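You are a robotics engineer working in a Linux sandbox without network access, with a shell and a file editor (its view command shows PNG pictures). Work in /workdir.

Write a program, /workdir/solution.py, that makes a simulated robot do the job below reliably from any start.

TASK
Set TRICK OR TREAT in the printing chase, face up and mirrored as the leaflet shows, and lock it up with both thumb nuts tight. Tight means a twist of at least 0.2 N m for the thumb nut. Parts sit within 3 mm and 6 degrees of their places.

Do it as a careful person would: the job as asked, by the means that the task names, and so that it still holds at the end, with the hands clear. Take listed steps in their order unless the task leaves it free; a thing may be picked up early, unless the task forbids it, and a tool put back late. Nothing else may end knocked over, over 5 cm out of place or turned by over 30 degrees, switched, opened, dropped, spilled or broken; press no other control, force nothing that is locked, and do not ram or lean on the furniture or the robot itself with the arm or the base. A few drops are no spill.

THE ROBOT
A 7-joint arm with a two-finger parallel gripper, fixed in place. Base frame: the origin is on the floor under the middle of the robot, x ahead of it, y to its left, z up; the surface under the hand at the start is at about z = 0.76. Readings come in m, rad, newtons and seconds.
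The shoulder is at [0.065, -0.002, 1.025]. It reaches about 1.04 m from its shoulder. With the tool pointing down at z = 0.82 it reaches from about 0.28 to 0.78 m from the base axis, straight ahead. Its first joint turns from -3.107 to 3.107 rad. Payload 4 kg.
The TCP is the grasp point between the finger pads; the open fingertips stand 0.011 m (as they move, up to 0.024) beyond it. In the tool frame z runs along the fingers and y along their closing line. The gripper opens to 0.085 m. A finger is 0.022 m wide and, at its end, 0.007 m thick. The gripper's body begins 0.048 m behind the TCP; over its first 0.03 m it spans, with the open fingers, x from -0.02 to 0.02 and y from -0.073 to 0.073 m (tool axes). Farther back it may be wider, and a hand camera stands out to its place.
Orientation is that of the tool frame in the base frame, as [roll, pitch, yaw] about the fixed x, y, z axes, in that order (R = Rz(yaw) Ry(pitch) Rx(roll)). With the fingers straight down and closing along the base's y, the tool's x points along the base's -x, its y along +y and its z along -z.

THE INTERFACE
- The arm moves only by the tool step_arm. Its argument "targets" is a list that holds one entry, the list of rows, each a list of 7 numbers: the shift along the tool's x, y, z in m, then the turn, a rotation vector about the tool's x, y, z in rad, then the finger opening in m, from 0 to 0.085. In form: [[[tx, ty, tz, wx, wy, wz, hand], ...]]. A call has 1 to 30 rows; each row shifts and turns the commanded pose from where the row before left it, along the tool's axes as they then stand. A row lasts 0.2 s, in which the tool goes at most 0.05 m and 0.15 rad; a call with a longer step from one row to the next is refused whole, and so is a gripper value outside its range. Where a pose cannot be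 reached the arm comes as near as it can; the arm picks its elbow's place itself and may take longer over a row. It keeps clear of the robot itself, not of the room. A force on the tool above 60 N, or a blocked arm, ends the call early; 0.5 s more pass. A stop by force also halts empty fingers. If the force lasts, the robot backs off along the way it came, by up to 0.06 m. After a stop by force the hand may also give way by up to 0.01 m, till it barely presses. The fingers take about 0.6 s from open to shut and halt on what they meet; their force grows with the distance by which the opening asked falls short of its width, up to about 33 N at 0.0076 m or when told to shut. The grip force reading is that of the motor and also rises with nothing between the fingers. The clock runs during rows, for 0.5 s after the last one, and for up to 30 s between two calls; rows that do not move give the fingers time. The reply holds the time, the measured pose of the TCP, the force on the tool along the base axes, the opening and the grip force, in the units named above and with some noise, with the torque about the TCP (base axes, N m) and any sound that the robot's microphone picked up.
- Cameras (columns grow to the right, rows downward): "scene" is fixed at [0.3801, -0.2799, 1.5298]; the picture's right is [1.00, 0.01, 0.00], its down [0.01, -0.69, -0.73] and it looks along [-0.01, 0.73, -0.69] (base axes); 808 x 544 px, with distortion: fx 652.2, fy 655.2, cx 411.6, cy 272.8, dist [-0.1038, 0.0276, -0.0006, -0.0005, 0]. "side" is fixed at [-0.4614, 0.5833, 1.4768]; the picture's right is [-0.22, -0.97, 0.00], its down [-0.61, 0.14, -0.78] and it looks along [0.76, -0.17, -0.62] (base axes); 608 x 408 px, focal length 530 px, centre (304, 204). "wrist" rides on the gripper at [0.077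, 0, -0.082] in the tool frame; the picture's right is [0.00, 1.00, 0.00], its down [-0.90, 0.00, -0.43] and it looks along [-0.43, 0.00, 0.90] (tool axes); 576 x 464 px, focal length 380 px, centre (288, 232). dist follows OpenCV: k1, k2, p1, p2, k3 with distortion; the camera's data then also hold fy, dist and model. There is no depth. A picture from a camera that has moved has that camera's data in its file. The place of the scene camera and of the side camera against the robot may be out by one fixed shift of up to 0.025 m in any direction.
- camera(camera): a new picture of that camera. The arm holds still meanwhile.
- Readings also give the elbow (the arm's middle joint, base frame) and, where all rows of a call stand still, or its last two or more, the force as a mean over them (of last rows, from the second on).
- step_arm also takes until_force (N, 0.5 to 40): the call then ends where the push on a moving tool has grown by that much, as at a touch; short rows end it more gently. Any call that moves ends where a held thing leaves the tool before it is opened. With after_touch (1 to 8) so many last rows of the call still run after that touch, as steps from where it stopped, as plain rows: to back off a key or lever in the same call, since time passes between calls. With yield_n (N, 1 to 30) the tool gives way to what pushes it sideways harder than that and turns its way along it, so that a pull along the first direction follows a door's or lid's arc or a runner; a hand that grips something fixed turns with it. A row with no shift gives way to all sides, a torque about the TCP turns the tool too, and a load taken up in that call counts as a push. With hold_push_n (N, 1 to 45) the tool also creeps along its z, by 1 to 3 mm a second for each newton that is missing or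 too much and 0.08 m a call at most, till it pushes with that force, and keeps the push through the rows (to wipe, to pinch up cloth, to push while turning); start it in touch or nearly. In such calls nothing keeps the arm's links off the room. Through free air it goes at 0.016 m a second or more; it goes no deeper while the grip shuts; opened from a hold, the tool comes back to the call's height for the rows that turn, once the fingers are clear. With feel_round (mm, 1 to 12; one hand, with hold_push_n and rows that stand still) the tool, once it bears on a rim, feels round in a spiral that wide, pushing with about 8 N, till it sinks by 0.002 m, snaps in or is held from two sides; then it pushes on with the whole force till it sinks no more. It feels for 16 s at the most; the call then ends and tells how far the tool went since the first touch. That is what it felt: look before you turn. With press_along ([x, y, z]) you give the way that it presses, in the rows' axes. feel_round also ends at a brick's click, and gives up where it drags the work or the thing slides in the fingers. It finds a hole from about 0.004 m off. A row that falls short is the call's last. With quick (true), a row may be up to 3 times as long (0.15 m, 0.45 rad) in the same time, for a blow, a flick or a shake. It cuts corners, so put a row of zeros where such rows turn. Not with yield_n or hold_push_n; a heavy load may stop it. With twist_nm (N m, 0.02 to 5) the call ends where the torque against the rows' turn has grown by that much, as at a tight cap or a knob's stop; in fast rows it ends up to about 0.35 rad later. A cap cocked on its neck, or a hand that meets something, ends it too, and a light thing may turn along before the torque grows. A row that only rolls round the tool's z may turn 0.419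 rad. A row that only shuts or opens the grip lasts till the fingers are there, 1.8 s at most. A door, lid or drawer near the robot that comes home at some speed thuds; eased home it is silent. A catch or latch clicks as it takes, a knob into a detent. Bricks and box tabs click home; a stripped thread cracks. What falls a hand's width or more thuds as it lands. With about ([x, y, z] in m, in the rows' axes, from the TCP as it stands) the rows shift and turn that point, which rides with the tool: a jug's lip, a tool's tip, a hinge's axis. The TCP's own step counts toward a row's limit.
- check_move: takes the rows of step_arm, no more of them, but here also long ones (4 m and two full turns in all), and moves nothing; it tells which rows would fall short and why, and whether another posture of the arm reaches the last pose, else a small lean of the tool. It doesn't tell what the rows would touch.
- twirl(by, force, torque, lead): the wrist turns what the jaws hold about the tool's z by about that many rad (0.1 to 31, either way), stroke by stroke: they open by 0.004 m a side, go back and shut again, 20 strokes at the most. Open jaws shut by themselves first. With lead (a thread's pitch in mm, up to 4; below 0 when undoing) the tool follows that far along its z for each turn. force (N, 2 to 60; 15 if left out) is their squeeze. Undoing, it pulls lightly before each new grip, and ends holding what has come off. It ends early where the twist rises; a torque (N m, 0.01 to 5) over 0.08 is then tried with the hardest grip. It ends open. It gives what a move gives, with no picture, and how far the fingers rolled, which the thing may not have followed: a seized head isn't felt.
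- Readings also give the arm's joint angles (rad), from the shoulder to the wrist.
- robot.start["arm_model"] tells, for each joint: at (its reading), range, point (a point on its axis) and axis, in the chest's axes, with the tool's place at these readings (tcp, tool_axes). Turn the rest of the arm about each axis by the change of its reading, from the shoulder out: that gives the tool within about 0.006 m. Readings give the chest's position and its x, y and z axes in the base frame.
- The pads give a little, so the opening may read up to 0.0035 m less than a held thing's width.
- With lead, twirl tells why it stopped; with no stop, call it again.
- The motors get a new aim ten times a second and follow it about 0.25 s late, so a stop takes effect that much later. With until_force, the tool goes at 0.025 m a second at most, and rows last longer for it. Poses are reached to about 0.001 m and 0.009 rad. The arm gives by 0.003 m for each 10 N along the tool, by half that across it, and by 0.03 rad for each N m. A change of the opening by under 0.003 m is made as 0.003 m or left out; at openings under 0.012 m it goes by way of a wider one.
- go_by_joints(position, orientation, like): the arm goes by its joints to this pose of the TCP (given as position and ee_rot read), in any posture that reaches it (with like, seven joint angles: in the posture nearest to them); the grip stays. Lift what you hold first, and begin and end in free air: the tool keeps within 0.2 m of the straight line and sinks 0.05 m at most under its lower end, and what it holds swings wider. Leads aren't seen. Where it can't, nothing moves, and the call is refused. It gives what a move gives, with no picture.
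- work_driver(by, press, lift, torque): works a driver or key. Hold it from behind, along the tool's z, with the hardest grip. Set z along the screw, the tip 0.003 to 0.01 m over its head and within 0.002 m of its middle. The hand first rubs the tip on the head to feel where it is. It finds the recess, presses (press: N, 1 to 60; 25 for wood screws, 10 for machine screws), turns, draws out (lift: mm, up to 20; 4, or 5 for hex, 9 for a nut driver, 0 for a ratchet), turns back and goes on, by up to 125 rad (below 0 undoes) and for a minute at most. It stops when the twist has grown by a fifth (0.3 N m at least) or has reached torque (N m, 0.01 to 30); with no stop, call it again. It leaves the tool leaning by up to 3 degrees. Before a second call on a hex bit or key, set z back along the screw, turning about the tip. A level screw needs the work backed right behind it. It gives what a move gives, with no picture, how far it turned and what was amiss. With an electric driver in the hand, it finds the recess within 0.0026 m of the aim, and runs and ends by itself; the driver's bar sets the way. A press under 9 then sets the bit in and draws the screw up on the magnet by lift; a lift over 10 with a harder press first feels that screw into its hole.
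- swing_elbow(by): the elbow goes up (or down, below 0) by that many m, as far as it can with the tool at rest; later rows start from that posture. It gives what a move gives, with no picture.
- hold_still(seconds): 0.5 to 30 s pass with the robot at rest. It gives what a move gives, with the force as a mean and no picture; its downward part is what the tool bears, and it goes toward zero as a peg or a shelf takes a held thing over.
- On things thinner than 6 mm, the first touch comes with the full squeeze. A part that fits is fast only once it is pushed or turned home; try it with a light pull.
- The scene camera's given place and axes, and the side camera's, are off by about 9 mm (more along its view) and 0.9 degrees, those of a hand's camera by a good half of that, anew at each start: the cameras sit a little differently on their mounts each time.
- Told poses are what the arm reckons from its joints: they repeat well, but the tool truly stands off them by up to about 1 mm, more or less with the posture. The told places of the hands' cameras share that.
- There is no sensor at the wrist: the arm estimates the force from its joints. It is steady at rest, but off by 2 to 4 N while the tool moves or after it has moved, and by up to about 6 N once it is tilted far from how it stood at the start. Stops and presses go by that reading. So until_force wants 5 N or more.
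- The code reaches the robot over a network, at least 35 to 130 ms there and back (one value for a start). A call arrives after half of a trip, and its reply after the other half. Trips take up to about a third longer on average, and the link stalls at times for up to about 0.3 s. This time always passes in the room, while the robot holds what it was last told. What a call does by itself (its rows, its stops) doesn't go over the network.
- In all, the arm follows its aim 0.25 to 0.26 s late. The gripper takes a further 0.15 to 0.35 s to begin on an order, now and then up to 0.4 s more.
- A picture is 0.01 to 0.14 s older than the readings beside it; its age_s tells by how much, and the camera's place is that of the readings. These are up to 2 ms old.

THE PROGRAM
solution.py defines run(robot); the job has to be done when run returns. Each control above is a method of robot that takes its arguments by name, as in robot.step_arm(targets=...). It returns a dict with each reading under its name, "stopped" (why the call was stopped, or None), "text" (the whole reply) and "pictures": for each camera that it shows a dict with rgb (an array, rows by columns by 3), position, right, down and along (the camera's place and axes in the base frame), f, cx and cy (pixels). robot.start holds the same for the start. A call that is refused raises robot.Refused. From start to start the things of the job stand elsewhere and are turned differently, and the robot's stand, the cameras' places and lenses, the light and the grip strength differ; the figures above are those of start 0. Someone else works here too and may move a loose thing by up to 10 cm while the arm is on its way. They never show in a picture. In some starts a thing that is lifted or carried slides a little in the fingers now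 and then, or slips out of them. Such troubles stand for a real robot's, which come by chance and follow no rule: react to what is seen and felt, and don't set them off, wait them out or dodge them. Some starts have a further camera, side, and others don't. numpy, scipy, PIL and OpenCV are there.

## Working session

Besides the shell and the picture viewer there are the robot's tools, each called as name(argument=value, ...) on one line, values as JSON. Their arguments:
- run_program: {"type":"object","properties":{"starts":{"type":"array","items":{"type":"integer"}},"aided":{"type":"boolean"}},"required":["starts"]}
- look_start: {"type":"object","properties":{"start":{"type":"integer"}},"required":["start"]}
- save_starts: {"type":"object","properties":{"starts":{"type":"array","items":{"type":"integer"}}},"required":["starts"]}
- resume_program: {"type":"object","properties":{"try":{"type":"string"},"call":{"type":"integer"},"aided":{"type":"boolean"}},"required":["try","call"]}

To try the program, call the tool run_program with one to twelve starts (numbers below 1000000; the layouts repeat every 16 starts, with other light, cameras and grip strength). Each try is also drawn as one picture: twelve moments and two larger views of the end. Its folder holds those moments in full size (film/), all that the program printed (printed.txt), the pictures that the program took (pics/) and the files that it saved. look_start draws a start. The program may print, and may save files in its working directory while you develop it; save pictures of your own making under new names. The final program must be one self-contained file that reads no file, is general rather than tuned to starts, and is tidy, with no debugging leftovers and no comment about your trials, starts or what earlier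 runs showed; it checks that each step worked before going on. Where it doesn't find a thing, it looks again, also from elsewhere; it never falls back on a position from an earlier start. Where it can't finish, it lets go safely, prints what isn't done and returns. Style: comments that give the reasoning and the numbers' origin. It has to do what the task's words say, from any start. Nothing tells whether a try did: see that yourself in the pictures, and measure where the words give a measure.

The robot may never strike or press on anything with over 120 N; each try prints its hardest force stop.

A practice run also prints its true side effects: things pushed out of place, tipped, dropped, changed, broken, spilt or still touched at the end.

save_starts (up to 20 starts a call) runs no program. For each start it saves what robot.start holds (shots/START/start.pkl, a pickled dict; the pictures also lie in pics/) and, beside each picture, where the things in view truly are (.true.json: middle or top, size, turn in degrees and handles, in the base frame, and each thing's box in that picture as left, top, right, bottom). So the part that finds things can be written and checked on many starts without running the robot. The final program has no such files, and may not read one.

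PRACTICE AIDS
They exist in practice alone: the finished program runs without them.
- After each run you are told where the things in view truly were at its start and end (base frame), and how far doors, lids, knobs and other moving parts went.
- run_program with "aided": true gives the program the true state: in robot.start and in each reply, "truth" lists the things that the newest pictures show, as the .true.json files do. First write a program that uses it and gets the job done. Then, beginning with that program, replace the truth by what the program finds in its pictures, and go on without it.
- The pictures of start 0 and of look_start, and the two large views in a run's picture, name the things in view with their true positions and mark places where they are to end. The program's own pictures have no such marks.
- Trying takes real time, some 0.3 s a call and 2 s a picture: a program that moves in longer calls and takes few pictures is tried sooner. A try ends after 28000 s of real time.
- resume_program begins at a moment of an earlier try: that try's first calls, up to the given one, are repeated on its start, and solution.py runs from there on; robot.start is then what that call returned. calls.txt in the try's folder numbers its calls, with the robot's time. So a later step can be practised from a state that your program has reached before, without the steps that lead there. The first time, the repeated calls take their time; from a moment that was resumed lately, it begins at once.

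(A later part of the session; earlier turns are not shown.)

```bash
cd /workdir && cat src/h_job.py
```

```text
# ---------------------------------------------------------------------------------- the job

# Heights (mm) above its place at which a part is still clear of everything, is past every rim that
# it could catch on, and may be let go. A nut drops 2 mm onto its stud before the thread takes it,
# 6 mm above its seat. Heights read by touch are true to about 2 mm.
DESCENTS = {"bar": (3, 1.5, 3), "block": (12.5, 9, 3.5), "lock": (23.3, 8, 3.5), "nut": (8, 6, 9.5)}
# How far (m, rad) the chase may be from a guess. It stays flat on the board.
ON_THE_BOARD = (0.003, 0.003, 1e-5, 1e-5, 1e-5, 0.02)
# Spots round the chase from above which all of it is in view, even if it is 10 cm out.
OVERVIEW = ((0, 0), (0.05, -0.05), (-0.05, -0.04))


class Job:
    def __init__(self, robot):
        self.robot, self.arm = robot, Arm(robot)
        self.forme = forme()
        self.loose = []                               # parts that lie about
        self.done = {}                                # filled slots' parts, in the chase's frame
        self.rolled = np.zeros(len(self.forme))       # how far each slot's nut has been turned
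        self.held = None                              # the part in the fingers, in the tool's frame
        self.lost = None                              # where to look for a part that is astray
        self.upset = False                            # whether a step has just broken off
        self.unsure = False                           # whether the forme is due to be looked over
        self.misses = 0                               # tries at a grip since one last worked
        self.chase = self.board = self.finder = self.bench = self.terrain = None

    # ------------------------------------------------------------------------------ getting about

    def way_to(self, goal):
        """A path to a pose in free air, along the joints' natural way and as low as is clear."""
        arm, start = self.arm, self.arm.target
        first, last = arm.model.solve([start, goal])[0]
        first = np.clip(first, *arm.model.limits.T)
        first[6] += 2 * np.pi * round((arm.joints[6] - first[6]) / (2 * np.pi))
        skin = hand_skin(round(max(arm.width, arm.opening) / MM))
        if self.held:
            skin = np.r_[skin, self.held.crust[::10]]
        ends = self.terrain.clearance(carried(np.array([start, goal]), skin), 0.006).min(1)
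        count = int(max(norm((goal - start)[:3, 3]) / 0.025, np.abs(last - first).max() / 0.08)) + 2
        share = np.linspace(0, 1, count + 1)[:, None]
        arc = arm.model.forward(first + share * (last - first))
        # The joints would sweep the hand round on an arc, out over the clutter. Keep their turns,
        # but go straight if the arm can.
        straight = start[:3, 3] + share * (goal - start)[:3, 3]
        for rise, bulge in itertools.product((0, 0.02, 0.05, 0.1, 0.16), (0, 0.5, 1, -1)):
            path = arc.copy()
            path[:, :3, 3] = straight + bulge * (arc[:, :3, 3] - straight) \
                + rise * np.minimum(1, 5 * np.minimum(share, 1 - share)) * Z
            path[0], path[-1] = start, goal
            room = arm.model.solve(path)[1]
            if room.min() > min(room[0], 0) - 0.15 and \
                    self.terrain.clearance(carried(path, skin), 0.006).min() \
                    >= min(*ends, 0.012) - 0.001:
                return np.concatenate([line(a, b, 0.03) for a, b in zip(path, path[1:])])
        return None

    def travel(self, goal):
        path = self.way_to(goal)
        if path is None:
            raise Failed("there is no clear way for the arm")
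        self.arm.run(path)

    def look(self, eyes, target, heading=None):
        """Take a picture of a target from the first of some eyes that suits the arm."""
        arm = self.arm
        cameras = np.array([camera_poses(eye, target) for eye in eyes])
        cost = 0.4 * np.repeat(np.arange(len(eyes)), cameras.shape[1])
        cameras = cameras.reshape(-1, 4, 4)
        tools = cameras @ inverse(arm.mount)
        joints, room = arm.model.solve(tools)
        cost += 0.15 * np.abs(joints - arm.joints).max(1) - 2 * np.minimum(room, 0.25)
        if heading is not None:
            cost += 2 * (1 - np.abs(cameras[:, :3, 1] @ heading))
        if not self.held:
            arm.opening = OPEN                        # the fingers hide least when wide open
        skin = hand_skin(round(arm.opening / MM))
        for k in np.argsort(cost):
            if room[k] > 0 and self.terrain.clearance(apply(tools[k], skin), 0.012).min() > 0.015:
                path = self.way_to(tools[k])
                if path is not None:
                    arm.run(path)
                    return arm.picture()
        return None

    def look_down(self, board, x, y, height, ahead=0.0):
        """A picture from above a spot on the board, or from as near to there as the arm gets."""
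        eye = apply(board, [x, y, height])
        inward = -unit(eye * [1, 1, 0])
        return self.look([eye + k * 0.025 * inward for k in (0, 1, 2, 3, 4, -1, -2)],
                         apply(board, [x, y + ahead, 0]), board[:3, 0])

    # ------------------------------------------------------------------------------ surveying

    def find_chase(self):
        """Find the chase roughly with a fixed camera, then closely with the wrist camera."""
        arm, pictures = self.arm, self.robot.start["pictures"]
        for camera in [name for name in ("scene", "side") if name in pictures]:
            for guess in board_guesses(pictures[camera], TABLE + BOARD_TOP):
                board = shifted(guess, -BOARD_TOP * Z)
                self.terrain = Terrain.unknown(board)
                views = self.scan(board, OVERVIEW, 0.32)
                if len(views) > 1:
                    arm.mount, _ = calibrate(views, mount_from_fingers(views))
                    yaws = grid([0, 90, 180, 270], span(-12, 12, 3)).sum(1)
                    chase = Finder(board, views).chase(CHASE, guess, yaws, 0.08, views)
                    if chase is not None:
                        return chase, views
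        raise Failed("the chase wasn't found")

    def scan(self, board, spots, height):
        views = [self.look_down(board, x, y, height, (0.02 - y) / 2) for x, y in spots]
        return [view for view in views if view]

    def sweep_bench(self, board, rows):
        """Pictures in a zigzag along the board, so that each spot is seen from several sides."""
        along = span(-0.46, 0.46, 0.04) * -np.sign(apply(inverse(board), self.arm.tool[:3, 3])[0])
        return self.scan(board, zip(along, itertools.cycle(rows)), 0.26)

    def survey(self):
        chase, views = self.find_chase()
        board = chase @ inverse(CHASE_ON_BOARD)
        self.terrain = Terrain.unknown(board)
        views += self.sweep_bench(board, (-0.08, 0.01, 0.1))
        self.arm.mount, chase = calibrate(views, self.arm.mount, chase)
        self.chase, self.board = Part("chase", chase), chase @ inverse(CHASE_ON_BOARD)
        self.finder = Finder(self.board, views)
        points = stereo(views, self.board[2, 3])
        self.bench = Terrain.surveyed(self.board, points)
        self.gather(self.finder.heaps(points, self.known()), views)
        for part in self.loose:                       # stereo smears things by up to 9 mm
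            points = points[part.gap(points) > 0.009]
        self.bench = Terrain.surveyed(self.board, points)
        self.remap()

    def placed(self, index):
        return Part(self.forme[index].name, self.chase.place @ self.forme[index].place)

    def known(self, but=None):
        filled = [Part(part.name, self.chase.place @ part.place) for part in self.done.values()]
        return [part for part in (self.chase, *filled, *self.loose) if part is not but]

    def enter(self, index, part):
        self.done[index] = Part(part.name, inverse(self.chase.place) @ part.place)

    def remap(self, but=None):
        self.terrain = self.bench.plus(np.vstack([part.crust for part in self.known(but)]))

    def fence(self, spot):
        """Till the next map, keep the hand away from a spot at which something unknown lies."""
        self.terrain = self.terrain.plus(
            spot + box_skin((-0.04, -0.04, 0), (0.04, 0.04, 0.04), 0.005))

    def missing(self):
        names = [slot.name for slot in self.forme]
        for part in self.known()[1:]:
            names.remove(part.name)
        return names

    def look_across(self, target, turns, slants):
        """Pictures from sides so many degrees round, each at the first slant that suits the arm."""
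        eye = apply(self.arm.tool, self.arm.mount[:3, 3])
        sides = turn(np.outer(turns, DEG * Z)) @ unit((eye - target) * [1, 1, 0])
        views = [self.look([target + 0.2 * (np.sin(slant) * side + np.cos(slant) * Z)
                            for slant in np.multiply(slants, DEG)], target) for side in sides]
        return [view for view in views if view]

    def gather(self, spots, views, wide=0.0):
        """Take up the missing parts that pictures show near some spots.

        From above, a tipped block's sides look alike, and like some of the clutter. So it only
        counts once it has been seen from low down too. If it isn't there, the search goes on.
        """
        for _ in range(3):
            found = self.finder.find(self.missing(), spots, views, self.known(), wide)
            say("found:", [(p.name, round(float(p.merit), 2), round(p.lean / DEG)) for p in found], "at", len(spots), "spots", f"#{self.arm.calls} t={self.arm.reply['time']:.0f}") #DBG
            self.loose += found
            self.remap()
            tipped = [part for part in found if part.tipped]
            self.loose = [part for part in self.loose if part not in tipped]
            for part in tipped:
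                low = self.look_across(part.middle, (45, 135, 225, 315), (50, 42, 35, 25))
                keep(self, "face", low + nearest_views(views, part.middle, 8), parts=[(part.name, part.place)], known=[(p.name, p.place) for p in self.known()], missing=self.missing()) #DBG
                before = len(self.loose) #DBG
                self.loose += self.finder.find(self.missing(), [self.finder.under(part.middle)],
                                               views + low, self.known())
                say("face:", part.name, len(low), [(p.name, round(float(p.merit), 2), round(p.lean / DEG), round(angle(p.place[:3, 2], part.place[:3, 2]) / DEG)) for p in self.loose[before:]], f"#{self.arm.calls}") #DBG
            spots = [spot for spot in spots if not any(part.covers(spot) for part in found)]
            if wide or not tipped or not self.missing():
                break
        self.remap()

    def take_stock(self, views):
        """Check the loose parts in pictures from above, and look there for the missing ones."""
        if not views:
            raise Failed("the camera couldn't be brought over the bench")
        for k, part in enumerate(self.loose):
            near = nearest_views(views, part.middle, 4)
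            if len(near) > 2:
                seen = self.finder.measure(part.name, part.place, near, self.known(part))
                self.loose[k] = self.finder.settle(seen, near, self.known(part))
        say("stock: dropped", [(p.name, round(float(p.merit), 2)) for p in self.loose if p.merit <= 0.54]) #DBG
        self.loose = [part for part in self.loose if part.merit > 0.54]
        if self.missing(): keep(self, "stock", views, parts=[], known=[(p.name, p.place) for p in self.known()], missing=self.missing()) #DBG
        self.gather(self.finder.heaps(stereo(views, self.board[2, 3]), self.known()), views)
        say("stock: missing", self.missing()) #DBG

    def look_round(self, spot):
        """Find a part again: first closely from all sides of a spot, then up to 15 cm from it."""
        spot = self.finder.under(spot)
        self.fence(spot)
        # Slanting by 35 degrees, views show a thing's sides too.
        views = [self.arm.picture(),
                 *self.look_across(spot + 0.015 * Z, (100, 180, 260), (35, 25, 12, 0))]
        keep(self, "close", views, parts=[], spot=spot, known=[(p.name, p.place) for p in self.known()], missing=self.missing()) #DBG
        self.gather([spot], views, wide=0.03)         # what falls mostly rolls less than 45 mm
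        if self.missing() or self.misses:             # a neighbour may have been moved too
            x, y = apply(inverse(self.board), spot)[:2]
            offsets = zip(span(-0.12, 0.12, 0.04), itertools.cycle((-0.06, 0.06, 0)))
            self.take_stock(self.scan(self.board, [(x + dx, np.clip(y, -0.04, 0.05) + dy)
                                                   for dx, dy in offsets], 0.26))

    # ------------------------------------------------------------------------------ handling parts

    def strays(self):
        """The loose parts that lie in or on the chase."""
        return [part for part in self.loose if self.chase.beneath(part.crust[::20])]

    def choose(self, slot):
        """A part for a slot and a plan for it, or else one that has to get out of the way first."""
        for rows in ((0.09, -0.07, 0), (-0.03, 0.06, -0.11)):
            if not any(part.name == slot.name for part in self.loose):
                self.take_stock(self.sweep_bench(self.board, rows))
        parts = self.strays() or [part for part in self.loose if part.name == slot.name]
        if not parts:
            raise Failed(f"the {slot.name} wasn't found")
        goals = alike(slot.name, self.chase.place @ slot.place) if len(self.strays()) < 2 else []
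        near = [(other, []) for other in self.loose if other not in parts
                and any(other.gap(part.crust[::20]).min() < 0.03 for part in parts)]
        for candidates in ([(part, goals * (part.name == slot.name)) for part in parts], near):
            options = []
            for part, wanted in candidates:
                self.remap(part)
                options.append((part, Planner(self.arm.model, self.terrain).plan(part, wanted)))
            self.remap()
            options = [option for option in options if option[1]]
            if options and self.misses < 2:
                return max(options, key=lambda option: (option[1].last, -option[0].lean))
        self.drag(parts)
        raise Failed(f"there is no room to take the {parts[0].name}")

    def drag(self, parts):
        """Slide one of some hemmed-in parts under the fingertips, to be looked at afresh."""
        arm = self.arm
        for part in parts:
            self.remap(part)
            way = Planner(arm.model, self.terrain).drag(part)
            self.remap()
            if way:
                break
        self.loose.remove(part)
        self.lost, self.misses = part.middle, 0
        say("DRAG", part.name, way and (way[1] @ self.chase.place[:3, :3] / MM, angle(way[0][:3, 2], -Z) / DEG)) #DBG
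        if way:
            tool, shift = way
            arm.opening = 0
< truncated lines 266-335 >
...norm(turn_between(place, fitted.place))))
        say("  in hand", round(still.merit, 2), six(place, still.place, axes), "or", round(part.merit, 2), six(place, part.place, axes)) #DBG
        if part is not still: say("  SLID") #DBG
        self.held = Part(name, inverse(view.tool) @ part.place, part.merit)
        return part

    def put_down(self, place):
        """Rest the held part on the board. The next step sees how it came to lie."""
        arm = self.arm
        self.travel(shifted(place @ inverse(self.held.place), 0.035 * Z))
        view = arm.picture()
        self.in_hand(view)
        keep(self, "hand", [view], parts=[(self.held.name, view.tool @ self.held.place)]) #DBG
        tool = place @ inverse(self.held.place)
        arm.feel_down(shifted(tool, -0.003 * Z), 0.009)
        say("  down", six(tool, arm.tool, np.eye(3)), arm.force) #DBG
        if (arm.tool - tool)[2, 3] > 0.01 and not self.misses:
            self.misses = 1                           # something has been put there since
            self.fence(self.finder.under(apply(place, self.held.shape.middle)))
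            arm.move(shifted(arm.target, 0.04 * Z))
            self.set_aside()
        else:
            self.let_go(0.012)

    def set_aside(self):
        self.put_down(Planner(self.arm.model, self.terrain).anywhere(self.held, self.arm.gripped))

    def part_left(self):
        """The held part has left the hand, or is about to. It is to be looked for there."""
        if self.held:
            self.held, self.lost = None, apply(self.arm.tool, self.held.middle)

    def let_go(self, wider):
        arm = self.arm
        self.part_left()
        arm.release(arm.width + wider)
        arm.move(backed(arm.target, BACK), step=0.012)

    def track_chase(self, views, others=()):
        """The chase only stands on the board, and creeps when it is pushed. Follow it.

        The type in it is fitted with it, since it hides the chase's edges and has sharper ones.
        """
        whole, last = Shape(0).add(CHASE, np.eye(4)), self.chase.place
        for part in self.done.values():
            whole.add(part.shape, part.place)
        whole.done()
        others = [(part.shape, part.place) for part in (*self.loose, *others)]
        for reach in (0.003, 0.009):
            fits = [fit(whole, shifted(last, offset), views, others, slack=ON_THE_BOARD)
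                    for offset in grid(*[span(-reach, reach, 0.003)] * 2, [0])]
            merits = [agreement(whole, place, views, self.finder.wood, others)[0]
                      - 10 * norm((place - last)[:3, 3]) for place in fits]
            say("  chase", round(max(merits), 2), six(last, fits[np.argmax(merits)])) #DBG
            if max(merits) > 0.42:
                self.chase = Part("chase", fits[np.argmax(merits)])
                return
        stand = shifted(pose(last[:3, :3], apply(last, CHASE.middle * [1, 1, 0])), -0.01 * Z)
        self.withdraw()
        found = self.finder.chase(whole, stand, span(-30, 30, 3), 0.12,
                                  self.scan(stand, OVERVIEW, 0.32))
        if found is not None:
            say("  regained", six(last, found)) #DBG
            self.chase = Part("chase", shifted(found, (last - found)[2, 3] * Z))
        raise Failed("the chase isn't where it was")

    def aim_at(self, goal):
        """The tool's pose that brings the held part to a goal in the chase's frame.

        Both are measured in one picture.
        """
        view = self.arm.picture()
        part = self.in_hand(view)
        keep(self, "hover", [view], parts=[(part.name, part.place), ("chase", self.chase.place)], done={k: p.place for k, p in self.done.items()}) #DBG
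        self.track_chase([view], [part])
        tool = self.chase.place @ goal @ inverse(self.held.place)
        hand = apply(tool, hand_skin(round(self.arm.width / MM)))
        say("  part", six(self.chase.place @ goal, part.place, self.chase.place[:3, :3]), "room", round(min(other.gap(hand).min() for other in self.known()) / MM, 1)) #DBG
        # In the fingers' shadow, a true fit's merit can be as low as 0.4.
        if part.merit < 0.3 or min(other.gap(hand).min() for other in self.known()) < -MM \
                or part.name == "nut" and angle(tool[:3, 2], -Z) > 4 * DEG:
            raise Failed(f"the {part.name} has slid too far in the fingers")
        return tool

    def lower(self, goal):
        """Lower the held part to a goal in the chase's frame. Returns the tool's pose there."""
        arm, name = self.arm, self.held.name
        clear, entered, home = np.array(DESCENTS.get(name, DESCENTS["block"])) * MM
        self.travel(shifted(self.chase.place @ goal @ inverse(self.held.place),
                            (0.04 - goal[2, 3]) * Z))
        arm.move(shifted(self.aim_at(goal), (clear + 0.005) * Z), step=0.005, until_force=10)
        tool = self.aim_at(goal)
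        bottom = shifted(tool, -0.002 * Z)
        arm.feel_down(bottom, clear + 0.004)
        # If it has caught on a rim, rub it round in small circles under a light push.
        for radius in (0.001, 0.002, 0.001):
            height = (arm.tool - tool)[2, 3]
            say(f"  down #{arm.calls}", six(tool, arm.tool, self.chase.place[:3, :3]), arm.force) #DBG
            if not entered < height < clear + 0.003:
                break
            ring = np.r_[[[0, 0]], circle(0, 0, radius, 8), [[radius, 0], [0, 0]]]
            arm.follow([shifted(tool, [x, y, height - 0.0015]) for x, y in ring])
            arm.feel_down(bottom, clear)
        if home < (arm.tool - tool)[2, 3] < entered:  # it is in, but rubs
            arm.move(bottom, step=0.002, until_force=18)
        say(f"  home", six(tool, arm.tool, self.chase.place[:3, :3]), arm.force) #DBG
        if (arm.tool - tool)[2, 3] > home:
            raise Failed(f"the {name} didn't go down into its place")
        return tool

    def check(self, index, views):
        """Tick a slot off if pictures show it rightly filled, well inside 3 mm and 6 degrees."""
        self.done.pop(index, None)
        part, axes = self.placed(index), self.chase.place[:3, :3]
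        guesses = rivals(part, GLYPHS) if part.name in GLYPHS else [(part.name, part.place)]
        seen = self.finder.likeliest(guesses, views, self.known(), reaches=(8, 5, 3, 2), axes=axes,
                                     slack=np.array([3, 3, 0.2, 2, 2, 100]) * MM)
        turned = min(norm(turn_between(place, seen.place))
                     for place in alike(part.name, part.place))
        say("  set", part.name, seen.name, round(seen.merit, 2), six(part.place, seen.place, axes)) #DBG
        keep(self, "set", views, parts=[(seen.name, seen.place)]) #DBG
        if seen.name == part.name and seen.merit > part.doubt and (
                part.name == "nut"
                or norm(seen.middle - part.middle) < 2.5 * MM and turned < 4 * DEG):
            self.enter(index, seen)
        return index in self.done

    def tighten(self, index):
        """Run a nut down its six turns of M6 thread, till it bears 0.3 N m.

        The pads slip at about 0.4 N m, so a weak grip is tried with less, but over the 0.2 asked.
        """
        arm, seat = self.arm, self.placed(index).place
        self.part_left()
        for torque in (0.3, 0.3, 0.3, 0.3, 0.3, 0.3, 0.26, 0.23):
            # One stroke comes first, to see that the nut stays on its stud when the fingers open.
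            by = np.clip(41 - self.rolled[index], 1, 14) if self.rolled[index] else 2.5
            stopped = arm.twirl(by, torque)
            self.rolled[index] += arm.reply["fingers rolled"]
            say(f"  twirl #{arm.calls}", torque, round(self.rolled[index], 2), stopped) #DBG
            if stopped and self.rolled[index] > 30:
                arm.twirl(0.5, torque + 0.05)
                say("  snug", arm.reply["fingers rolled"], arm.reply["stopped"]) #DBG
                return
            rise = max(0, 6 - self.rolled[index] / (2 * np.pi)) * MM
            nut = self.finder.measure("nut", shifted(seat, rise * Z), [arm.picture()], [],
                                      reaches=(12, 8, 5, 3, 2),
                                      slack=np.array([3, 3, 0.3, 20, 20, 1]) * MM)
            say("  on stud", round(nut.merit, 2), six(seat, nut.place)) #DBG
            if nut.merit < nut.doubt:
                self.rolled[index] = 0
                raise Failed("the nut has come off its stud")
        raise Failed("the nut didn't come tight")

    def insert(self, index, goal):
        """Set the held part in its slot."""
        arm, name = self.arm, self.held.name
        # A block comes down a little to the right of its place, and then closes up its row.
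        gap = 0.004 * (name in GLYPHS)
        tool = self.lower(shifted(inverse(self.chase.place) @ goal, gap * X))
        if gap:
            left = -self.chase.place[:3, 0]
            arm.move(shifted(tool, (gap + 0.0013) * left - 0.0005 * Z), step=0.0015)
            say("  slid", six(shifted(tool, gap * left), arm.tool, self.chase.place[:3, :3]), arm.force) #DBG
            arm.move(shifted(arm.target, -0.001 * left), rest=0)
        self.finish(index)

    def finish(self, index):
        """Tighten the part if it is a nut, let go of it, and see that it sits in its slot."""
        name = self.forme[index].name
        if name == "nut":
            self.tighten(index)
        self.let_go(0.007)
        views = [self.arm.picture()]
        self.track_chase(views, [self.placed(index)])
        if not self.check(index, views):
            raise Failed(f"the {name} doesn't sit right")
        self.lost = None
        self.unsure |= index + 1 == len(self.forme) or self.forme[index + 1].name == "lock"
        self.remap()

    def adopt(self, index):
        """Take up a slot whose part is there already, after a mishap. Tells whether it was."""
        slot = self.placed(index)
        for part in self.loose:
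            off = part.middle - slot.middle
            if part.name == slot.name == "nut" and norm(off[:2]) < 0.003 and off[2] < 0.009 \
                    and part.lean < 0.2:
                holds = grips("nut", True)[0]
                tools = shifted(slot.place, off * Z) @ holds
                tool = tools[Planner(self.arm.model, self.terrain).strain(tools).argmin()]
                self.arm.opening = 0.04
                self.travel(backed(tool, BACK))
                self.loose.remove(part)
                self.lost = part.middle
                if self.arm.feel_down(tool, 0.01):
                    raise Failed("the fingers met something on their way to the nut")
                self.finish(index)
                return True
            if part.name == slot.name != "nut" and norm(off) < 0.0023 and any(
                    norm(turn_between(part.place, place)) < 4 * DEG
                    for place in alike(slot.name, slot.place)):
                self.loose.remove(part)
                self.enter(index, part)
                return True
        return False

    # ------------------------------------------------------------------------------ the whole job

    def proof(self):
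        """Look the forme over from three sides, and strike off whatever doesn't sit right."""
        views = self.scan(self.chase.place, [(0.05, 0.03), (0.1, -0.04), (0, -0.04)], 0.21)
        self.track_chase(views)
        # From here the chase's own edges show, so the parts can be measured against it afresh.
        others = [(part.shape, part.place) for part in self.known()[1:]]
        self.chase = Part("chase", fit(CHASE, self.chase.place, views, others, slack=ON_THE_BOARD))
        wrong = [index for index in sorted(self.done) if not self.check(index, views)]
        if wrong:
            self.lost = self.chase.middle
            raise Failed(f"the {self.forme[wrong[0]].name} has left its place")

    def withdraw(self):
        """After a mishap, get the hand into free air."""
        arm = self.arm
        arm.aim = arm.told
        if not arm.gripped:
            self.part_left()
            arm.release(arm.width + 0.007)
            arm.move(backed(arm.target, 0.02), step=0.005, until_force=15)
        lowest = apply(arm.tool, fingertip(arm.width) * Z)[2] - self.board[2, 3]
        arm.move(shifted(arm.target, max(0, 0.085 - lowest) * Z), step=0.005, until_force=15)
        self.upset = False
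        self.remap()

    def step(self):
        """Do the next thing: put right what went wrong, or else move one part."""
        if self.upset:
            self.withdraw()
        elif self.held:
            self.set_aside()
        elif self.lost is not None:
            spot, self.lost = self.lost, None
            self.look_round(spot)
        elif self.unsure and not self.strays():
            self.proof()
            self.unsure = False
        else:
            index = min(set(range(len(self.forme))) - set(self.done))
            if self.adopt(index):
                say("adopted", index) #DBG
                return
            part, plan = self.choose(self.forme[index])
            self.pick(part, plan)
            if plan.last:
                self.insert(index, plan.place)
            else:
                self.put_down(plan.place)
            dump(self) #DBG

    def work(self):
        """Fill the slots in order. A smooth job takes about 30 steps, and a mishap a few more."""
        mishaps = []
        for _ in range(250):
            if len(self.done) == len(self.forme) and not self.unsure:
                return
            try:
                self.step()
            except Failed as failure:
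                say("FAILED", failure, f"#{self.arm.calls} t={self.arm.reply['time']:.0f}") #DBG
                self.upset = self.unsure = True
                mishaps.append((len(self.done), str(failure)))
                if mishaps.count(mishaps[-1]) > 6:    # the same trouble each time: it won't pass
                    raise
                print(f"Trying again: {failure}.")
        raise Failed("the parts were moved about to no end")

    def retire(self):
        """Leave the hand empty and well above the work."""
        with contextlib.suppress(Failed):
            if self.upset:
                self.withdraw()
            if self.held:
                self.set_aside()
        if self.held:                                 # no way to the board: set it down here
            self.arm.feel_down(shifted(self.arm.target, -0.2 * Z), 0)
            self.let_go(0.012)
        self.arm.move(shifted(self.arm.target, 0.05 * Z), step=0.005, until_force=15)


def run(robot):
    job = Job(robot)
    try:
        job.survey()
        dump(job) #DBG
        job.work()
        print("The forme is set and locked up.")
    except Failed as failure:
        left = [slot.name for index, slot in enumerate(job.forme) if index not in job.done]
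        print(f"Not finished: {failure}. Still to do: {', '.join(left)}.")
    with contextlib.suppress(Failed):
        job.retire()
```

```bash
cd /workdir && sed -n 262,340p src/h_job.py
```

```text
        say("DRAG", part.name, way and (way[1] @ self.chase.place[:3, :3] / MM, angle(way[0][:3, 2], -Z) / DEG)) #DBG
        if way:
            tool, shift = way
            arm.opening = 0
            self.travel(backed(tool, BACK))
            arm.move(shifted(tool, 0.008 * Z), step=0.005, until_force=10)
            arm.feel_down(shifted(tool, -0.004 * Z), 0.012)
            pressed = shifted(arm.tool, -0.0025 * Z)  # 8 N, as the arm gives 0.3 mm a newton
            arm.move(pressed, step=0.002, rest=0)
            say("  pressed", six(tool, arm.tool, np.eye(3)), arm.force) #DBG
            arm.move(shifted(pressed, shift), step=0.003, until_force=20)
            arm.move(shifted(arm.target, 0.01 * Z))
            self.lost = self.lost + shift

    def pick(self, part, plan):
        arm = self.arm
        arm.opening = plan.opening
        self.misses += 1
        self.travel(backed(part.place @ plan.approach, BACK))
        self.loose.remove(part)
        self.lost = part.middle
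        # It may have been moved since it was seen. Before a last grip, make sure of its glyph too.
        guesses = rivals(part, GLYPHS) if plan.last and part.name in GLYPHS \
            else [(part.name, part.place)]
        view = arm.picture()
        seen = self.finder.likeliest(guesses, [view], self.known(), reaches=(8, 5, 3, 2),
                                     slack=np.array([2, 2, 0.3, 4, 4, 50]) * MM)
        say(f"pick {part.name} lean {part.lean / DEG:.0f} last {plan.last} tilt {angle(arm.tool[:3, 2], -Z) / DEG:.0f} t={arm.reply['time']:.0f} #{arm.calls} seen", seen.name, round(seen.merit, 2), six(part.place, seen.place, np.eye(3))) #DBG
        keep(self, "pick", [view], parts=[(seen.name, seen.place)]) #DBG
        place = min(alike(part.name, seen.place), key=lambda p: norm(turn_between(p, part.place)))
        if seen.merit < part.doubt or seen.name != part.name \
                or norm(turn_between(place, part.place)) > 0.3:
            raise Failed(f"the {part.name} isn't lying as it was")
        self.remap()
        tool = place @ plan.approach
        arm.move(backed(tool, 0.03), rest=0)
        if arm.move(tool, step=0.005, until_force=10):
            raise Failed(f"the fingers met something on their way to the {part.name}")
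        arm.grasp(plan.width)
        self.misses = 0
        say("  width", round(arm.width / MM, 1), "of", plan.width / MM, six(tool, arm.tool), arm.force) #DBG
        # The pads centre the part between them, but not along them.
        short = apply(inverse(arm.tool), tool[:3, 3]) * [1, 0, 1]
        self.held = Part(part.name, shifted(inverse(plan.hold), short))
        skin = np.r_[hand_skin(round(plan.width / MM)), self.held.crust[::10]]
        path = min((line(tool, shifted(tool, BACK * way), 0.008)
                    for way in (unit(Z - tool[:3, 2]), -tool[:3, 2], Z)),
                   key=lambda path: np.sum(self.terrain.clearance(carried(path, skin), 0.0015) < 0)
                   + 1e6 * (arm.model.solve(path)[1].min() < -0.1))
        if arm.follow(path[:2], until_force=12, rest=0) or arm.follow(path[2:]):
            raise Failed(f"the {part.name} couldn't be lifted")

    def in_hand(self, view):
        """Measure the held part. The pads fix all but its slide and its turn between them.

        One picture tells little of how far off it is, so it takes a clearly better fit to believe
        in a slide, and the more so the longer the slide.
        """
        name, place, axes = self.held.name, view.tool @ self.held.place, view.tool[:3, :3]
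        options = dict(axes=axes, reaches=(6, 4, 3, 2, 1.5),
                       shown=max(0.05, 0.95 * in_sight(self.held.shape, place, view)[0].mean()))
        part = self.finder.measure(name, place, [view], [], **options,
                                   slack=np.array([1, 0.3, 0.1, 5, 3, 10]) * MM)
        pivot = apply(view.tool, (fingertip(self.arm.width) - 0.005) * Z)
        slides = [self.finder.measure(
            name, pose(turn(pitch * axes[:, 1]), pivot + axes @ [x, 0, z]) @ shifted(place, -pivot),
            [view], [], **options, slack=np.array([3, 0.5, 3, 10, 100, 10]) * MM)
            for x, z, pitch in grid(span(-0.004, 0.004, 0.004), span(0, 0.01, 0.005),
                                    span(-0.3, 0.3, 0.15))
            if part.merit < 0.85]
        still = part #DBG
        part = max([part, *slides], key=lambda fitted: fitted.merit - (fitted is not part) * (
            0.08 + 12 * norm(fitted.middle - part.middle)
            + 0.25 * norm(turn_between(place, fitted.place))))
        say("  in hand", round(still.merit, 2), six(place, still.place, axes), "or", round(part.merit, 2), six(place, part.place, axes)) #DBG
        if part is not still: say("  SLID") #DBG
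        self.held = Part(name, inverse(view.tool) @ part.place, part.merit)
        return part
```

```bash
cd /workdir && cat src/f_parts.py
```

```text
# ---------------------------------------------------------------------------------- the parts

class Part:
    """A thing in a pose, and how well the pictures bore that out."""

    def __init__(self, name, place, merit=1.0):
        self.name, self.shape, self.place, self.merit = name, SHAPES[name], place, merit

    @property
    def middle(self):
        return apply(self.place, self.shape.middle)

    @property
    def lean(self):
        return angle(self.place[:3, 2], Z)

    @property
    def tipped(self):
        return self.name in GLYPHS and bool(self.lean > 1)

    @property
    def doubt(self):
        """The merit under which a fit is doubtful. Bright steel takes on the colours round it."""
        return 0.38 if self.name == "lock" else 0.52

    def gap(self, points):
        return self.shape.gap(apply(inverse(self.place), points))

    @property
    def crust(self):
        return apply(self.place, crust(self.name))

    def beneath(self, points):
        """Whether any of some points is over this thing, if it is level."""
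        corners = self.shape.corners[:, :2]
        local = apply(inverse(self.place), points)[..., :2]
        return ((local > corners.min(0)) & (local < corners.max(0))).all(-1).any()

    def covers(self, spot):
        return self.gap(spot + span(0, 0.03, 0.005)[:, None] * Z).min() < 0.006


@functools.cache
def crust(name):
    """Points about a millimetre apart all over a thing, which for type includes its raised face."""
    shape = SHAPES[name]
    points = np.vstack([grid(*[span(a, b, 1 * MM) for a, b in zip(solid.min(0), solid.max(0))])
                        for solid in shape.solids])
    points = points[np.abs(shape.gap(points) + 0.45 * MM) < 0.55 * MM]
    return points * [1, 1, FACE / BODY if name in GLYPHS else 1]


UPRIGHT, TIPPED, ANYHOW = range(3)


@functools.cache
def rests(name, manner):
    """Rotations in which a part may lie: upright, tipped over, or anyhow (as on other things).

    The first two also come leaning a little, as on the board's edge.
    """
    if name == "nut" or manner == ANYHOW:
        ups = [turn(way * Z) @ turn(slope * X) @ Z for slope in span(0, np.pi, 15 * DEG)
               for way in np.linspace(0, 2 * np.pi, int(1.5 + 22 * np.sin(slope)), endpoint=False)]
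        if name == "nut":
            return np.array([swing_onto(Z, up) for up in ups])
        return np.array([turn(yaw * DEG * Z) @ swing_onto(up, Z)
                         for up in ups for yaw in range(0, 360, 15)])
    sides = [X, -X, Y, -Y, -Z] if manner == TIPPED else [Z]
    step, lean = (5, 5) if name in ("bar", "lock") else (12, 15)
    whole = 180 if name in TWO_WAY else 360
    leans = [np.eye(3)] + [turn(lean * DEG * turn(way * DEG * Z)[0]) for way in range(0, 360, 90)]
    return np.array([tilt @ turn(yaw * DEG * Z) @ swing_onto(side, Z)
                     for side in sides for tilt in leans for yaw in range(0, whole, step)])


def rivals(part, names):
    """Names and poses that would look much like a part's, its own among them."""
    if part.name in GLYPHS:
        flips = [np.eye(4)] + [pose(turn(np.pi * X), BODY * MM * Z)] * part.tipped
        return [(name, part.place @ flip @ pose(turn(yaw * Z))) for name in GLYPHS if name in names
                for flip in flips for yaw in (0, np.pi)]
    along = {"bar": X, "lock": Y, "nut": Z}[part.name] * part.shape.radius
    return [(part.name, part.place @ pose(position=share * along))
            for share in span(-0.48, 0.48, 0.06)]


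def nearest_views(views, spot, count):
    """The views that show a spot largest and with most room round it."""
    ring = spot + np.c_[circle(0, 0, 0.025, 8), np.zeros(8)]
    shares = np.array([view.sees(ring).mean() for view in views])
    order = np.argsort([-share ** 2 / norm(view.eye - spot) for share, view in zip(shares, views)])
    return [views[k] for k in order[:count] if shares[k] > 0.4]


class Finder:
    """Finds parts on and round the board.

    A true fit has a merit of 0.6 to 0.9, and a fit to some other thing one of 0.5 at most.
    """

    def __init__(self, board, views):
        self.board = board
        spots = apply(board, grid(span(-0.35, 0.35, 0.01), span(-0.1, 0.1, 0.01), [BOARD_TOP]))
        self.wood = np.median(np.vstack([sample(v.rgb, v.project(spots))[v.sees(spots)]
                                         for v in views]), axis=0)

    def ground(self, points):
        """The height of the board or the table under points."""
        local = apply(inverse(self.board), points)
        return self.board[2, 3] + BOARD_TOP * (np.abs(local[..., :2]) < BOARD_HALF).all(-1)

    def under(self, point):
        return np.r_[point[:2], self.ground(point)]

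    def chase(self, shape, stand, yaws, reach, views):
        """The pose of the chase's shape, with or without type, near one on the board, or None."""
        offsets = span(-reach, reach, 0.004)
        for _, place in search(shape, turn(np.outer(yaws, DEG * Z)) @ stand[:3, :3],
                               apply(stand, grid(offsets, offsets, [0])), views, self.wood):
            place = fit(shape, place, views, reaches=(6, 5, 4, 3, 2, 1.5),
                        slack=(0.01, 0.01, 0.003, 0.003, 0.003, 0.1))
            if agreement(shape, place, views, self.wood)[0] > 0.52:
                return place
        return None

    def heaps(self, points, known):
        """Spots with many surface points over them that no known thing explains, densest first."""
        on_board = self.ground(points) > self.board[2, 3]
        height = points[:, 2] - self.board[2, 3]
        points = points[(height > 0.011) & (height < np.where(on_board, 0.075, 0.04))]
        for part in known:
            points = points[part.gap(points) > 0.004]
        flat, spots = cKDTree(points[:, :2]), []
        density = flat.query_ball_point(points[:, :2], 0.012, return_length=True)
        while density.max(initial=0) >= 15:
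            spot = points[flat.query_ball_point(points[density.argmax(), :2], 0.014)].mean(0)
            spots.append(self.under(spot))
            density[flat.query_ball_point(spot[:2], 0.02) + [density.argmax()]] = 0
        return spots

    def measure(self, name, place, views, others, shown=None, **options):
        """Fit a part, from a pose that is nearly right. A share of its edges has to be shown."""
        shape, hiding = SHAPES[name], [(other.shape, other.place) for other in others]
        place = fit(shape, place, views, hiding, **options)
        # The arm stands up to 1 mm off its told pose, and differently so for each view.
        edges, colours, seen, support = agreement(shape, place, views, self.wood, hiding,
                                                  play=0.5 * MM * (len(views) > 1))
        part = Part(name, place)
        # By its averages, a tipped block would do best to hide its face, or to be bare board.
        # Its support is mostly 10 to 30 if the pose is true, and under 5 if no block is there.
        merit = 0.5 + support / 100 if part.tipped else 0.6 * edges + 0.4 * colours
        corners = apply(place, shape.corners)
        sunk = max([(self.ground(corners) - corners[:, 2]).max()]
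                   + [-other.gap(corners).min() for other in others])
        part.merit = merit * min(1, seen / (shown or min(0.25, 0.1 * len(views)))) \
            - np.clip(50 * (sunk - 0.0045), 0, 0.5)
        return part

    def likeliest(self, guesses, views, others, **options):
        return max((self.measure(name, place, views, others, **options) for name, place in guesses),
                   key=lambda part: part.merit, default=None)

    def levels(self, spot, others):
        """Heights above the ground at which a thing near a spot might rest on others."""
        near = np.vstack([other.crust[::15] for other in others])
        tallest = near[norm((near - spot)[:, :2]) < 0.03, 2].max(initial=spot[2]) - spot[2]
        return span(0, tallest, 0.006) if tallest > 0.005 else ()

    def identify(self, spot, names, views, others, manner, wide=0.0):
        """The likeliest part, of some names, for a thing near a spot on the ground."""
        # A tipped block shows its face to only a few of the views.
        near = nearest_views(views, spot + 0.015 * Z, 8 if manner == TIPPED else 4)
        floors = [other.place[2, 3] - spot[2] for other in others
                  if other.shape is CHASE and other.beneath(spot)]
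        levels = self.levels(spot, others) if manner == ANYHOW else floors or [0]
        guesses = []
        for name in sorted(set(names)) if near and len(levels) else ():
            shape = SHAPES[name]
            reach = (1.0 if name == "bar" else 0.7) * shape.radius + wide
            offsets = span(-reach, reach, 0.07 * shape.radius)
            spots = spot + grid(offsets, offsets, levels)
            # A tipped bar looks like an upright one, and a nut is always tried every way up.
            for kind in {UPRIGHT, manner} - ({TIPPED} if name in ("nut", "bar") else set()):
                rotations = rests(name, kind)
                for batch in np.array_split(rotations, 1 + len(rotations) // 1000):
                    guesses += [(score, name, place) for score, place in search(
                        shape, batch, spots, *((near, self.wood, 6) if kind == TIPPED
                                               else (near[:3], self.wood, 3)))]
        guesses.sort(key=lambda guess: -guess[0])
        part = self.likeliest([guess[1:] for guess in guesses[:6 + 6 * (manner != UPRIGHT)]],
                              near, others, reaches=(6, 4, 3, 2, 1.5))
        if part and part.merit > 0.45:
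            part = self.settle(self.likeliest(rivals(part, names), near, others), near, others)
        # The search is coarse far from its middle, so it is done again about what it found there.
        if part and wide and norm((part.middle - spot)[:2]) > 0.015:
            again = self.identify(self.under(part.middle), names, views, others, manner)
            return max(filter(None, (part, again)), key=lambda part: part.merit)
        return part

    def settle(self, part, views, others):
        """A part nearly flat on even ground is quite flat; pictures can't tell so finely."""
        place, corners = part.place, apply(part.place, part.shape.corners)
        up = np.round(place[2, :3] * 0.55)
        if norm(up) != 1 or angle(place[2, :3], up) > (12 if part.name == "nut" else 4) * DEG:
            return part
        if np.ptp(self.ground(corners[corners[:, 2] < corners[:, 2].min() + 0.005])) > 0:
            return part
        level = swing_onto(place[:3, :3] @ up, self.board[:3, 2]) @ place[:3, :3]
        flat = self.measure(part.name, pose(level, part.middle - level @ part.shape.middle), views,
                            others, slack=(0.01, 0.01, 0.01, 1e-4, 1e-4, 0.3))
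        return flat if flat.merit > part.merit - 0.1 else part

    def find(self, names, spots, views, known, wide=0.0):
        """Find as many of the named parts as the pictures show near these spots.

        The clear cases go first, which leaves few names to try in every awkward pose.
        """
        names, found, doubtful = list(names), [], []

        def accept(part):
            if part.name in names and all(p.gap(part.middle) > 0.003 for p in known + found):
                names.remove(part.name)
                found.append(part)

        for manner in (UPRIGHT, TIPPED, ANYHOW):
            left = [spot for spot in spots
                    if not any(part.covers(spot) for part in found + doubtful)]
            for spot in left[:4] * (len(names) < 4) if manner == ANYHOW else spots:
                if names and not any(part.covers(spot) for part in found):
                    part = self.identify(spot, names, views, known + found, manner, wide)
                    if part and part.merit > (0.64, 0.78, 0.7)[manner]:
                        accept(part)
                    elif part and part.merit > 0.54 and manner != UPRIGHT:
                        doubtful.append(part)
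        for part in sorted(doubtful, key=lambda part: -part.merit):
            accept(part)
        return found
```

```bash
cd /workdir && ls runs/033_start23 && sed -n 490,600p runs/033_start23/log.txt | cut -c1-200; cat dev/m_tip.py
```

```text
calls.txt
film
film.png
kept.pkl
log.txt
pics
printed.txt
solution.py
state1092.pkl
state110.pkl
state1168.pkl
state1236.pkl
state1340.pkl
state1354.pkl
state141.pkl
state1457.pkl
state1494.pkl
state1554.pkl
state1575.pkl
state1618.pkl
state1709.pkl
state1751.pkl
state201.pkl
state276.pkl
state312.pkl
state397.pkl
state435.pkl
state613.pkl
state63.pkl
state674.pkl
state693.pkl
state785.pkl
state827.pkl
state848.pkl
state86.pkl
state927.pkl
  chase 0.67 [ 0.19  0.    0.    0.   -0.   -0.  ]
  set E E 0.81 [-0.24  0.07 -0.01 -0.01  0.01 -0.13]
-- done 14 #1554
pick R lean 180 last False tilt 48 t=3275 #1560 seen R 0.65 [ 1.88 -0.5   0.22 -0.02 -0.05 -0.88]
  width 30.1 of 30.0 [-0.07 -0.3   0.07 -0.1  -0.04 -0.03] [ 0.3 -1.5  0.2]
  in hand 0.62 [-0.94  0.13 -0.01  0.03 -0.01 -0.11] or 0.62 [-0.94  0.13 -0.01  0.03 -0.01 -0.11]
  down [ 0.08 -0.34 -2.59 -0.08  0.01 -0.03] [ 1.  -1.4  0.2]
-- done 14 #1575
found: [('R', 0.72, 90)] at 1 spots #1585 t=3322
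face: R 4 [('R', 0.72, 90, 1)] #1601
pick R lean 90 last False tilt 37 t=3366 #1603 seen R 1.05 [-0.08 -0.25 -0.25 -0.02  0.06  0.4 ]
  width 30.7 of 30.0 [ 0.66  0.58 -0.52  0.05 -0.01 -0.17] [ 0.5 -0.4  0.7]
  in hand 0.69 [-1.47  0.08 -0.01 -0.08  0.02  0.45] or 0.69 [-1.47  0.08 -0.01 -0.08  0.02  0.45]
  down [ 0.37  0.49 -0.38  0.23 -0.01  0.13] [ 1.2 -0.9  3.9]
-- done 14 #1618
found: [('R', 0.78, 0)] at 1 spots #1628 t=3413
pick R lean 0 last True tilt 0 t=3433 #1636 seen R 0.83 [-0.06  0.09 -0.07 -0.01  0.01  0.04]
  width 30.1 of 30.0 [ 0.07 -0.13  0.41 -0.22  0.16 -0.16] [-0.1  0.1  0.9]
INJECT tip R
FAILED the part slipped out of the fingers #1652 t=3465
found: [('R', 0.7, 90)] at 1 spots #1667 t=3492
face: R 4 [('R', 0.72, 90, 0)] #1685
  chase 0.72 [ 0.28 -0.14 -0.   -0.    0.    0.03]
  set bar bar 0.83 [ 0.35 -0.41  0.08  0.   -0.    0.01]
  set bar bar 0.85 [ 0.47  0.16 -0.1   0.    0.01  0.36]
  set K K 0.81 [ 0.58  0.41 -0.05 -0.    0.01 -0.52]
  set C C 0.83 [ 0.76  0.03 -0.04  0.01  0.01 -0.46]
  set I I 0.83 [ 0.58  0.3  -0.04  0.   -0.   -0.82]
  set R R 0.82 [ 0.38  0.53 -0.08  0.01 -0.01 -0.33]
  set T T 0.85 [ 0.76  0.54 -0.07  0.01 -0.01  0.4 ]
  set pumpkin pumpkin 0.84 [ 0.58  0.46 -0.15  0.    0.03 -0.42]
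  set R R 0.76 [ 0.42  0.21 -0.14 -0.    0.    0.43]
  set O O 0.69 [ 0.56  0.45 -0.02 -0.   -0.01  0.71]
  set bat bat 0.83 [ 0.52  0.24 -0.04  0.01 -0.01  0.12]
  set T T 0.9 [ 0.64  0.02 -0.05 -0.01  0.01 -0.34]
  set A A 0.82 [ 0.79  0.63 -0.06 -0.01  0.01 -0.03]
  set E E 0.79 [ 0.62  0.2   0.02 -0.01  0.02  0.22]
pick R lean 90 last False tilt 48 t=3567 #1695 seen R 0.86 [-0.42 -0.25 -0.17  0.07  0.03  0.92]
  width 30.1 of 30.0 [-0.6  -0.71 -0.17  0.14  0.18 -0.18] [ 1.1 -2.8 -0.8]
  in hand 0.75 [-0.04 -0.06  0.    0.   -0.02 -0.05] or 0.94 [ 0.26 -0.    0.54 -0.15  4.22  0.2 ]
  SLID
   stop step_arm stopped in row 15: the force on the tool changed by as much as was asked; the commanded pose now lies on the row's line, as far along as the tool got [ 1.4 -2.7  1.2]
  down [ 0.14 -0.27  0.14 -0.15  0.23  0.1 ] [ 1.4 -2.7  1.2]
-- done 14 #1709
found: [('R', 0.76, 0)] at 1 spots #1720 t=3615
pick R lean 0 last True tilt 0 t=3636 #1728 seen R 0.86 [ 0.    0.25 -0.13  0.04 -0.01  0.6 ]
  width 30.1 of 30.0 [0.14 0.06 0.59 0.25 0.01 0.24] [-0.3 -0.2  0.3]
  in hand 0.7 [-0.43 -0.02  0.    0.02  0.05 -0.07] or 0.7 [-0.43 -0.02  0.    0.02  0.05 -0.07]
  chase 0.73 [-0.12  0.16  0.   -0.    0.    0.01]
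  part [ 0.76  0.23 39.86  0.11 -0.03  0.41] room 1.6
  in hand 0.66 [-0.01  0.03  0.01 -0.    0.02  0.02] or 0.66 [-0.01  0.03  0.01 -0.    0.02  0.02]
  chase 0.7 [-0.02  0.1   0.    0.   -0.   -0.06]
  part [ 0.03  0.17 16.81  0.08  0.02  0.45] room 1.6
  down #1745 [ 0.45  0.39  0.21 -0.1   0.03 -0.22] [-0.7 -0.2  3.8]
  home [ 0.45  0.39  0.21 -0.1   0.03 -0.22] [-0.7 -0.2  3.8]
  slid [ 0.28 -0.25  0.4  -0.1  -0.15 -0.16] [ 2.5 -3.   1.8]
  chase 0.7 [-0.1  -0.09  0.   -0.    0.    0.07]
  set R R 0.8 [ 0.71  0.17  0.03  0.   -0.01 -0.66]
-- done 15 #1751
pick T lean 97 last False tilt 19 t=3694 #1757 seen T 0.38 [ 0.57  0.34  0.02 -0.01 -0.01  2.5 ]
FAILED the T isn't lying as it was #1757 t=3694
found: [('T', 0.54, 111)] at 1 spots #1773 t=3724
face: T 2 [('T', 0.55, 159, 89)] #1786
stock: dropped [('T', 0.54)]
found: [('T', 0.6, 98)] at 19 spots #1801 t=3783
face: T 2 [] #1810
found: [('T', 0.57, 85)] at 18 spots #1810 t=3829
face: T 3 [] #1819
found: [('T', 0.56, 78)] at 17 spots #1819 t=3873
face: T 3 [('T', 0.57, 103, 175)] #1832
stock: missing []
  chase 0.73 [ 0.14 -0.17 -0.01  0.   -0.   -0.05]
  set bar bar 0.92 [ 0.13 -0.41 -0.06 -0.    0.01  0.04]
  set bar bar 0.86 [ 0.19  0.11 -0.16  0.    0.02  0.41]
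  set K K 0.81 [ 0.29  0.48 -0.26  0.    0.01 -0.48]
  set C C 0.82 [ 0.59 -0.01 -0.17  0.01  0.   -0.3 ]
  set I I 0.83 [ 0.34  0.32 -0.2   0.   -0.   -0.94]
  set R R 0.83 [ 0.17  0.52 -0.21  0.02 -0.01 -0.34]
  set T T 0.86 [ 0.6   0.51 -0.17  0.    0.    0.43]
  set pumpkin pumpkin 0.82 [ 0.27  0.44 -0.31  0.    0.02 -0.44]
  set R R 0.76 [ 0.16  0.18 -0.26 -0.    0.    0.23]
  set O O 0.72 [ 0.35  0.44 -0.1   0.    0.    0.96]
  set bat bat 0.84 [ 0.33  0.21 -0.15  0.   -0.01  0.15]
  set T T 0.9 [ 0.36 -0.02 -0.19 -0.01  0.02 -0.15]
  set A A 0.82 [ 0.54  0.61 -0.16 -0.01  0.   -0.33]
  set E E 0.83 [ 0.39  0.14 -0.23 -0.01  0.   -0.77]
  set R R 0.78 [ 0.24  0.2  -0.1  -0.01  0.01 -0.49]
pick T lean 103 last False tilt 16 t=3974 #1849 seen T 0.61 [-0.07 -0.16  0.02 -0.01  0.01  0.79]
FAILED the fingers shut to 13 mm, not 23 #1853 t=3980
found: [] at 1 spots #1867 t=4003
stock: dropped [('nut', 0.51)]
found: [('T', 0.6, 168)] at 15 spots #1888 t=4040
face: T 3 [] #1902
found: [('T', 0.54, 88)] at 14 spots #1902 t=4103
face: T 3 [] #1913
found: [] at 11 spots #1913 t=4157
stock: missing ['T', 'nut']
  chase 0.71 [-0.04  0.07 -0.01 -0.    0.    0.  ]
  set bar bar 0.89 [ 0.14 -0.48  0.01  0.    0.    0.03]
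  set bar bar 0.85 [ 0.17  0.18 -0.21  0.    0.    0.34]
  set K K 0.81 [ 0.28  0.4  -0.21  0.    0.01 -0.65]
  set C C 0.82 [ 0.48 -0.02 -0.13  0.    0.01 -1.05]
  set I I 0.83 [ 0.28  0.3  -0.14 -0.   -0.   -1.25]
  set R R 0.82 [ 0.15  0.54 -0.17 -0.   -0.   -0.37]
  set T T 0.86 [ 0.58  0.46 -0.15  0.   -0.    0.48]
  set pumpkin pumpkin 0.83 [ 0.28  0.46 -0.2  -0.01  0.02 -0.67]
  set R R 0.77 [ 0.12  0.18 -0.19 -0.    0.01  0.43]
  set O O 0.73 [  0.17   0.43  -0.06   0.     0.01 179.5 ]
  set bat bat 0.84 [ 0.27  0.19 -0.1  -0.   -0.    0.45]
  set T T 0.9 [ 0.39  0.05 -0.15 -0.01  0.   -0.37]
  set A A 0.82 [ 0.57  0.71 -0.02 -0.01  0.   -0.57]

# practice harness: tips blocks over on the board, to exercise the recovery
_run = run
def run(robot):
    rng = np.random.default_rng(int(abs(robot.start['pictures']['scene']['position'][0]) * 1e6))
    tipped = set()
    insert = Job.insert
    def tipping(self, index, goal):
        arm = self.arm
        if index not in tipped and self.held.name in GLYPHS and not self.chase.beneath(apply(arm.tool, self.held.middle)):
            tipped.add(index)
            P = Planner(arm.model, self.terrain); spot = P.spots[rng.integers(4)]
            for _ in range(200):
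                a = rng.uniform(0, 2 * np.pi)
                R = turn(rng.uniform(50, 60) * DEG * np.array([np.cos(a), np.sin(a), 0])) @ turn(rng.uniform(0, 6.28) * Z) @ arm.tool[:3, :3]
                tool = pose(R, spot + 0.045 * Z - R @ self.held.middle)
                if np.isfinite(P.strain(tool[None])[0]) and P.clear(tool, arm.width + 0.012, AMPLE) and self.way_to(tool) is not None:
                    self.travel(tool)
                    opening, arm.gripped = arm.opening, None
                    arm.grip(arm.width + 0.012); arm.grip(opening); arm.aim = arm.told
                    say("INJECT tip", self.held.name)
                    raise Failed("the part slipped out of the fingers")
        return insert(self, index, goal)
    Job.insert = tipping
    work = Job.work
    step = Job.step
    def stepping(self):
        if len(self.done) >= 16: raise SystemExit
        return step(self)
    Job.step = stepping
    try: _run(robot)
    except SystemExit: print("blocks done")
```

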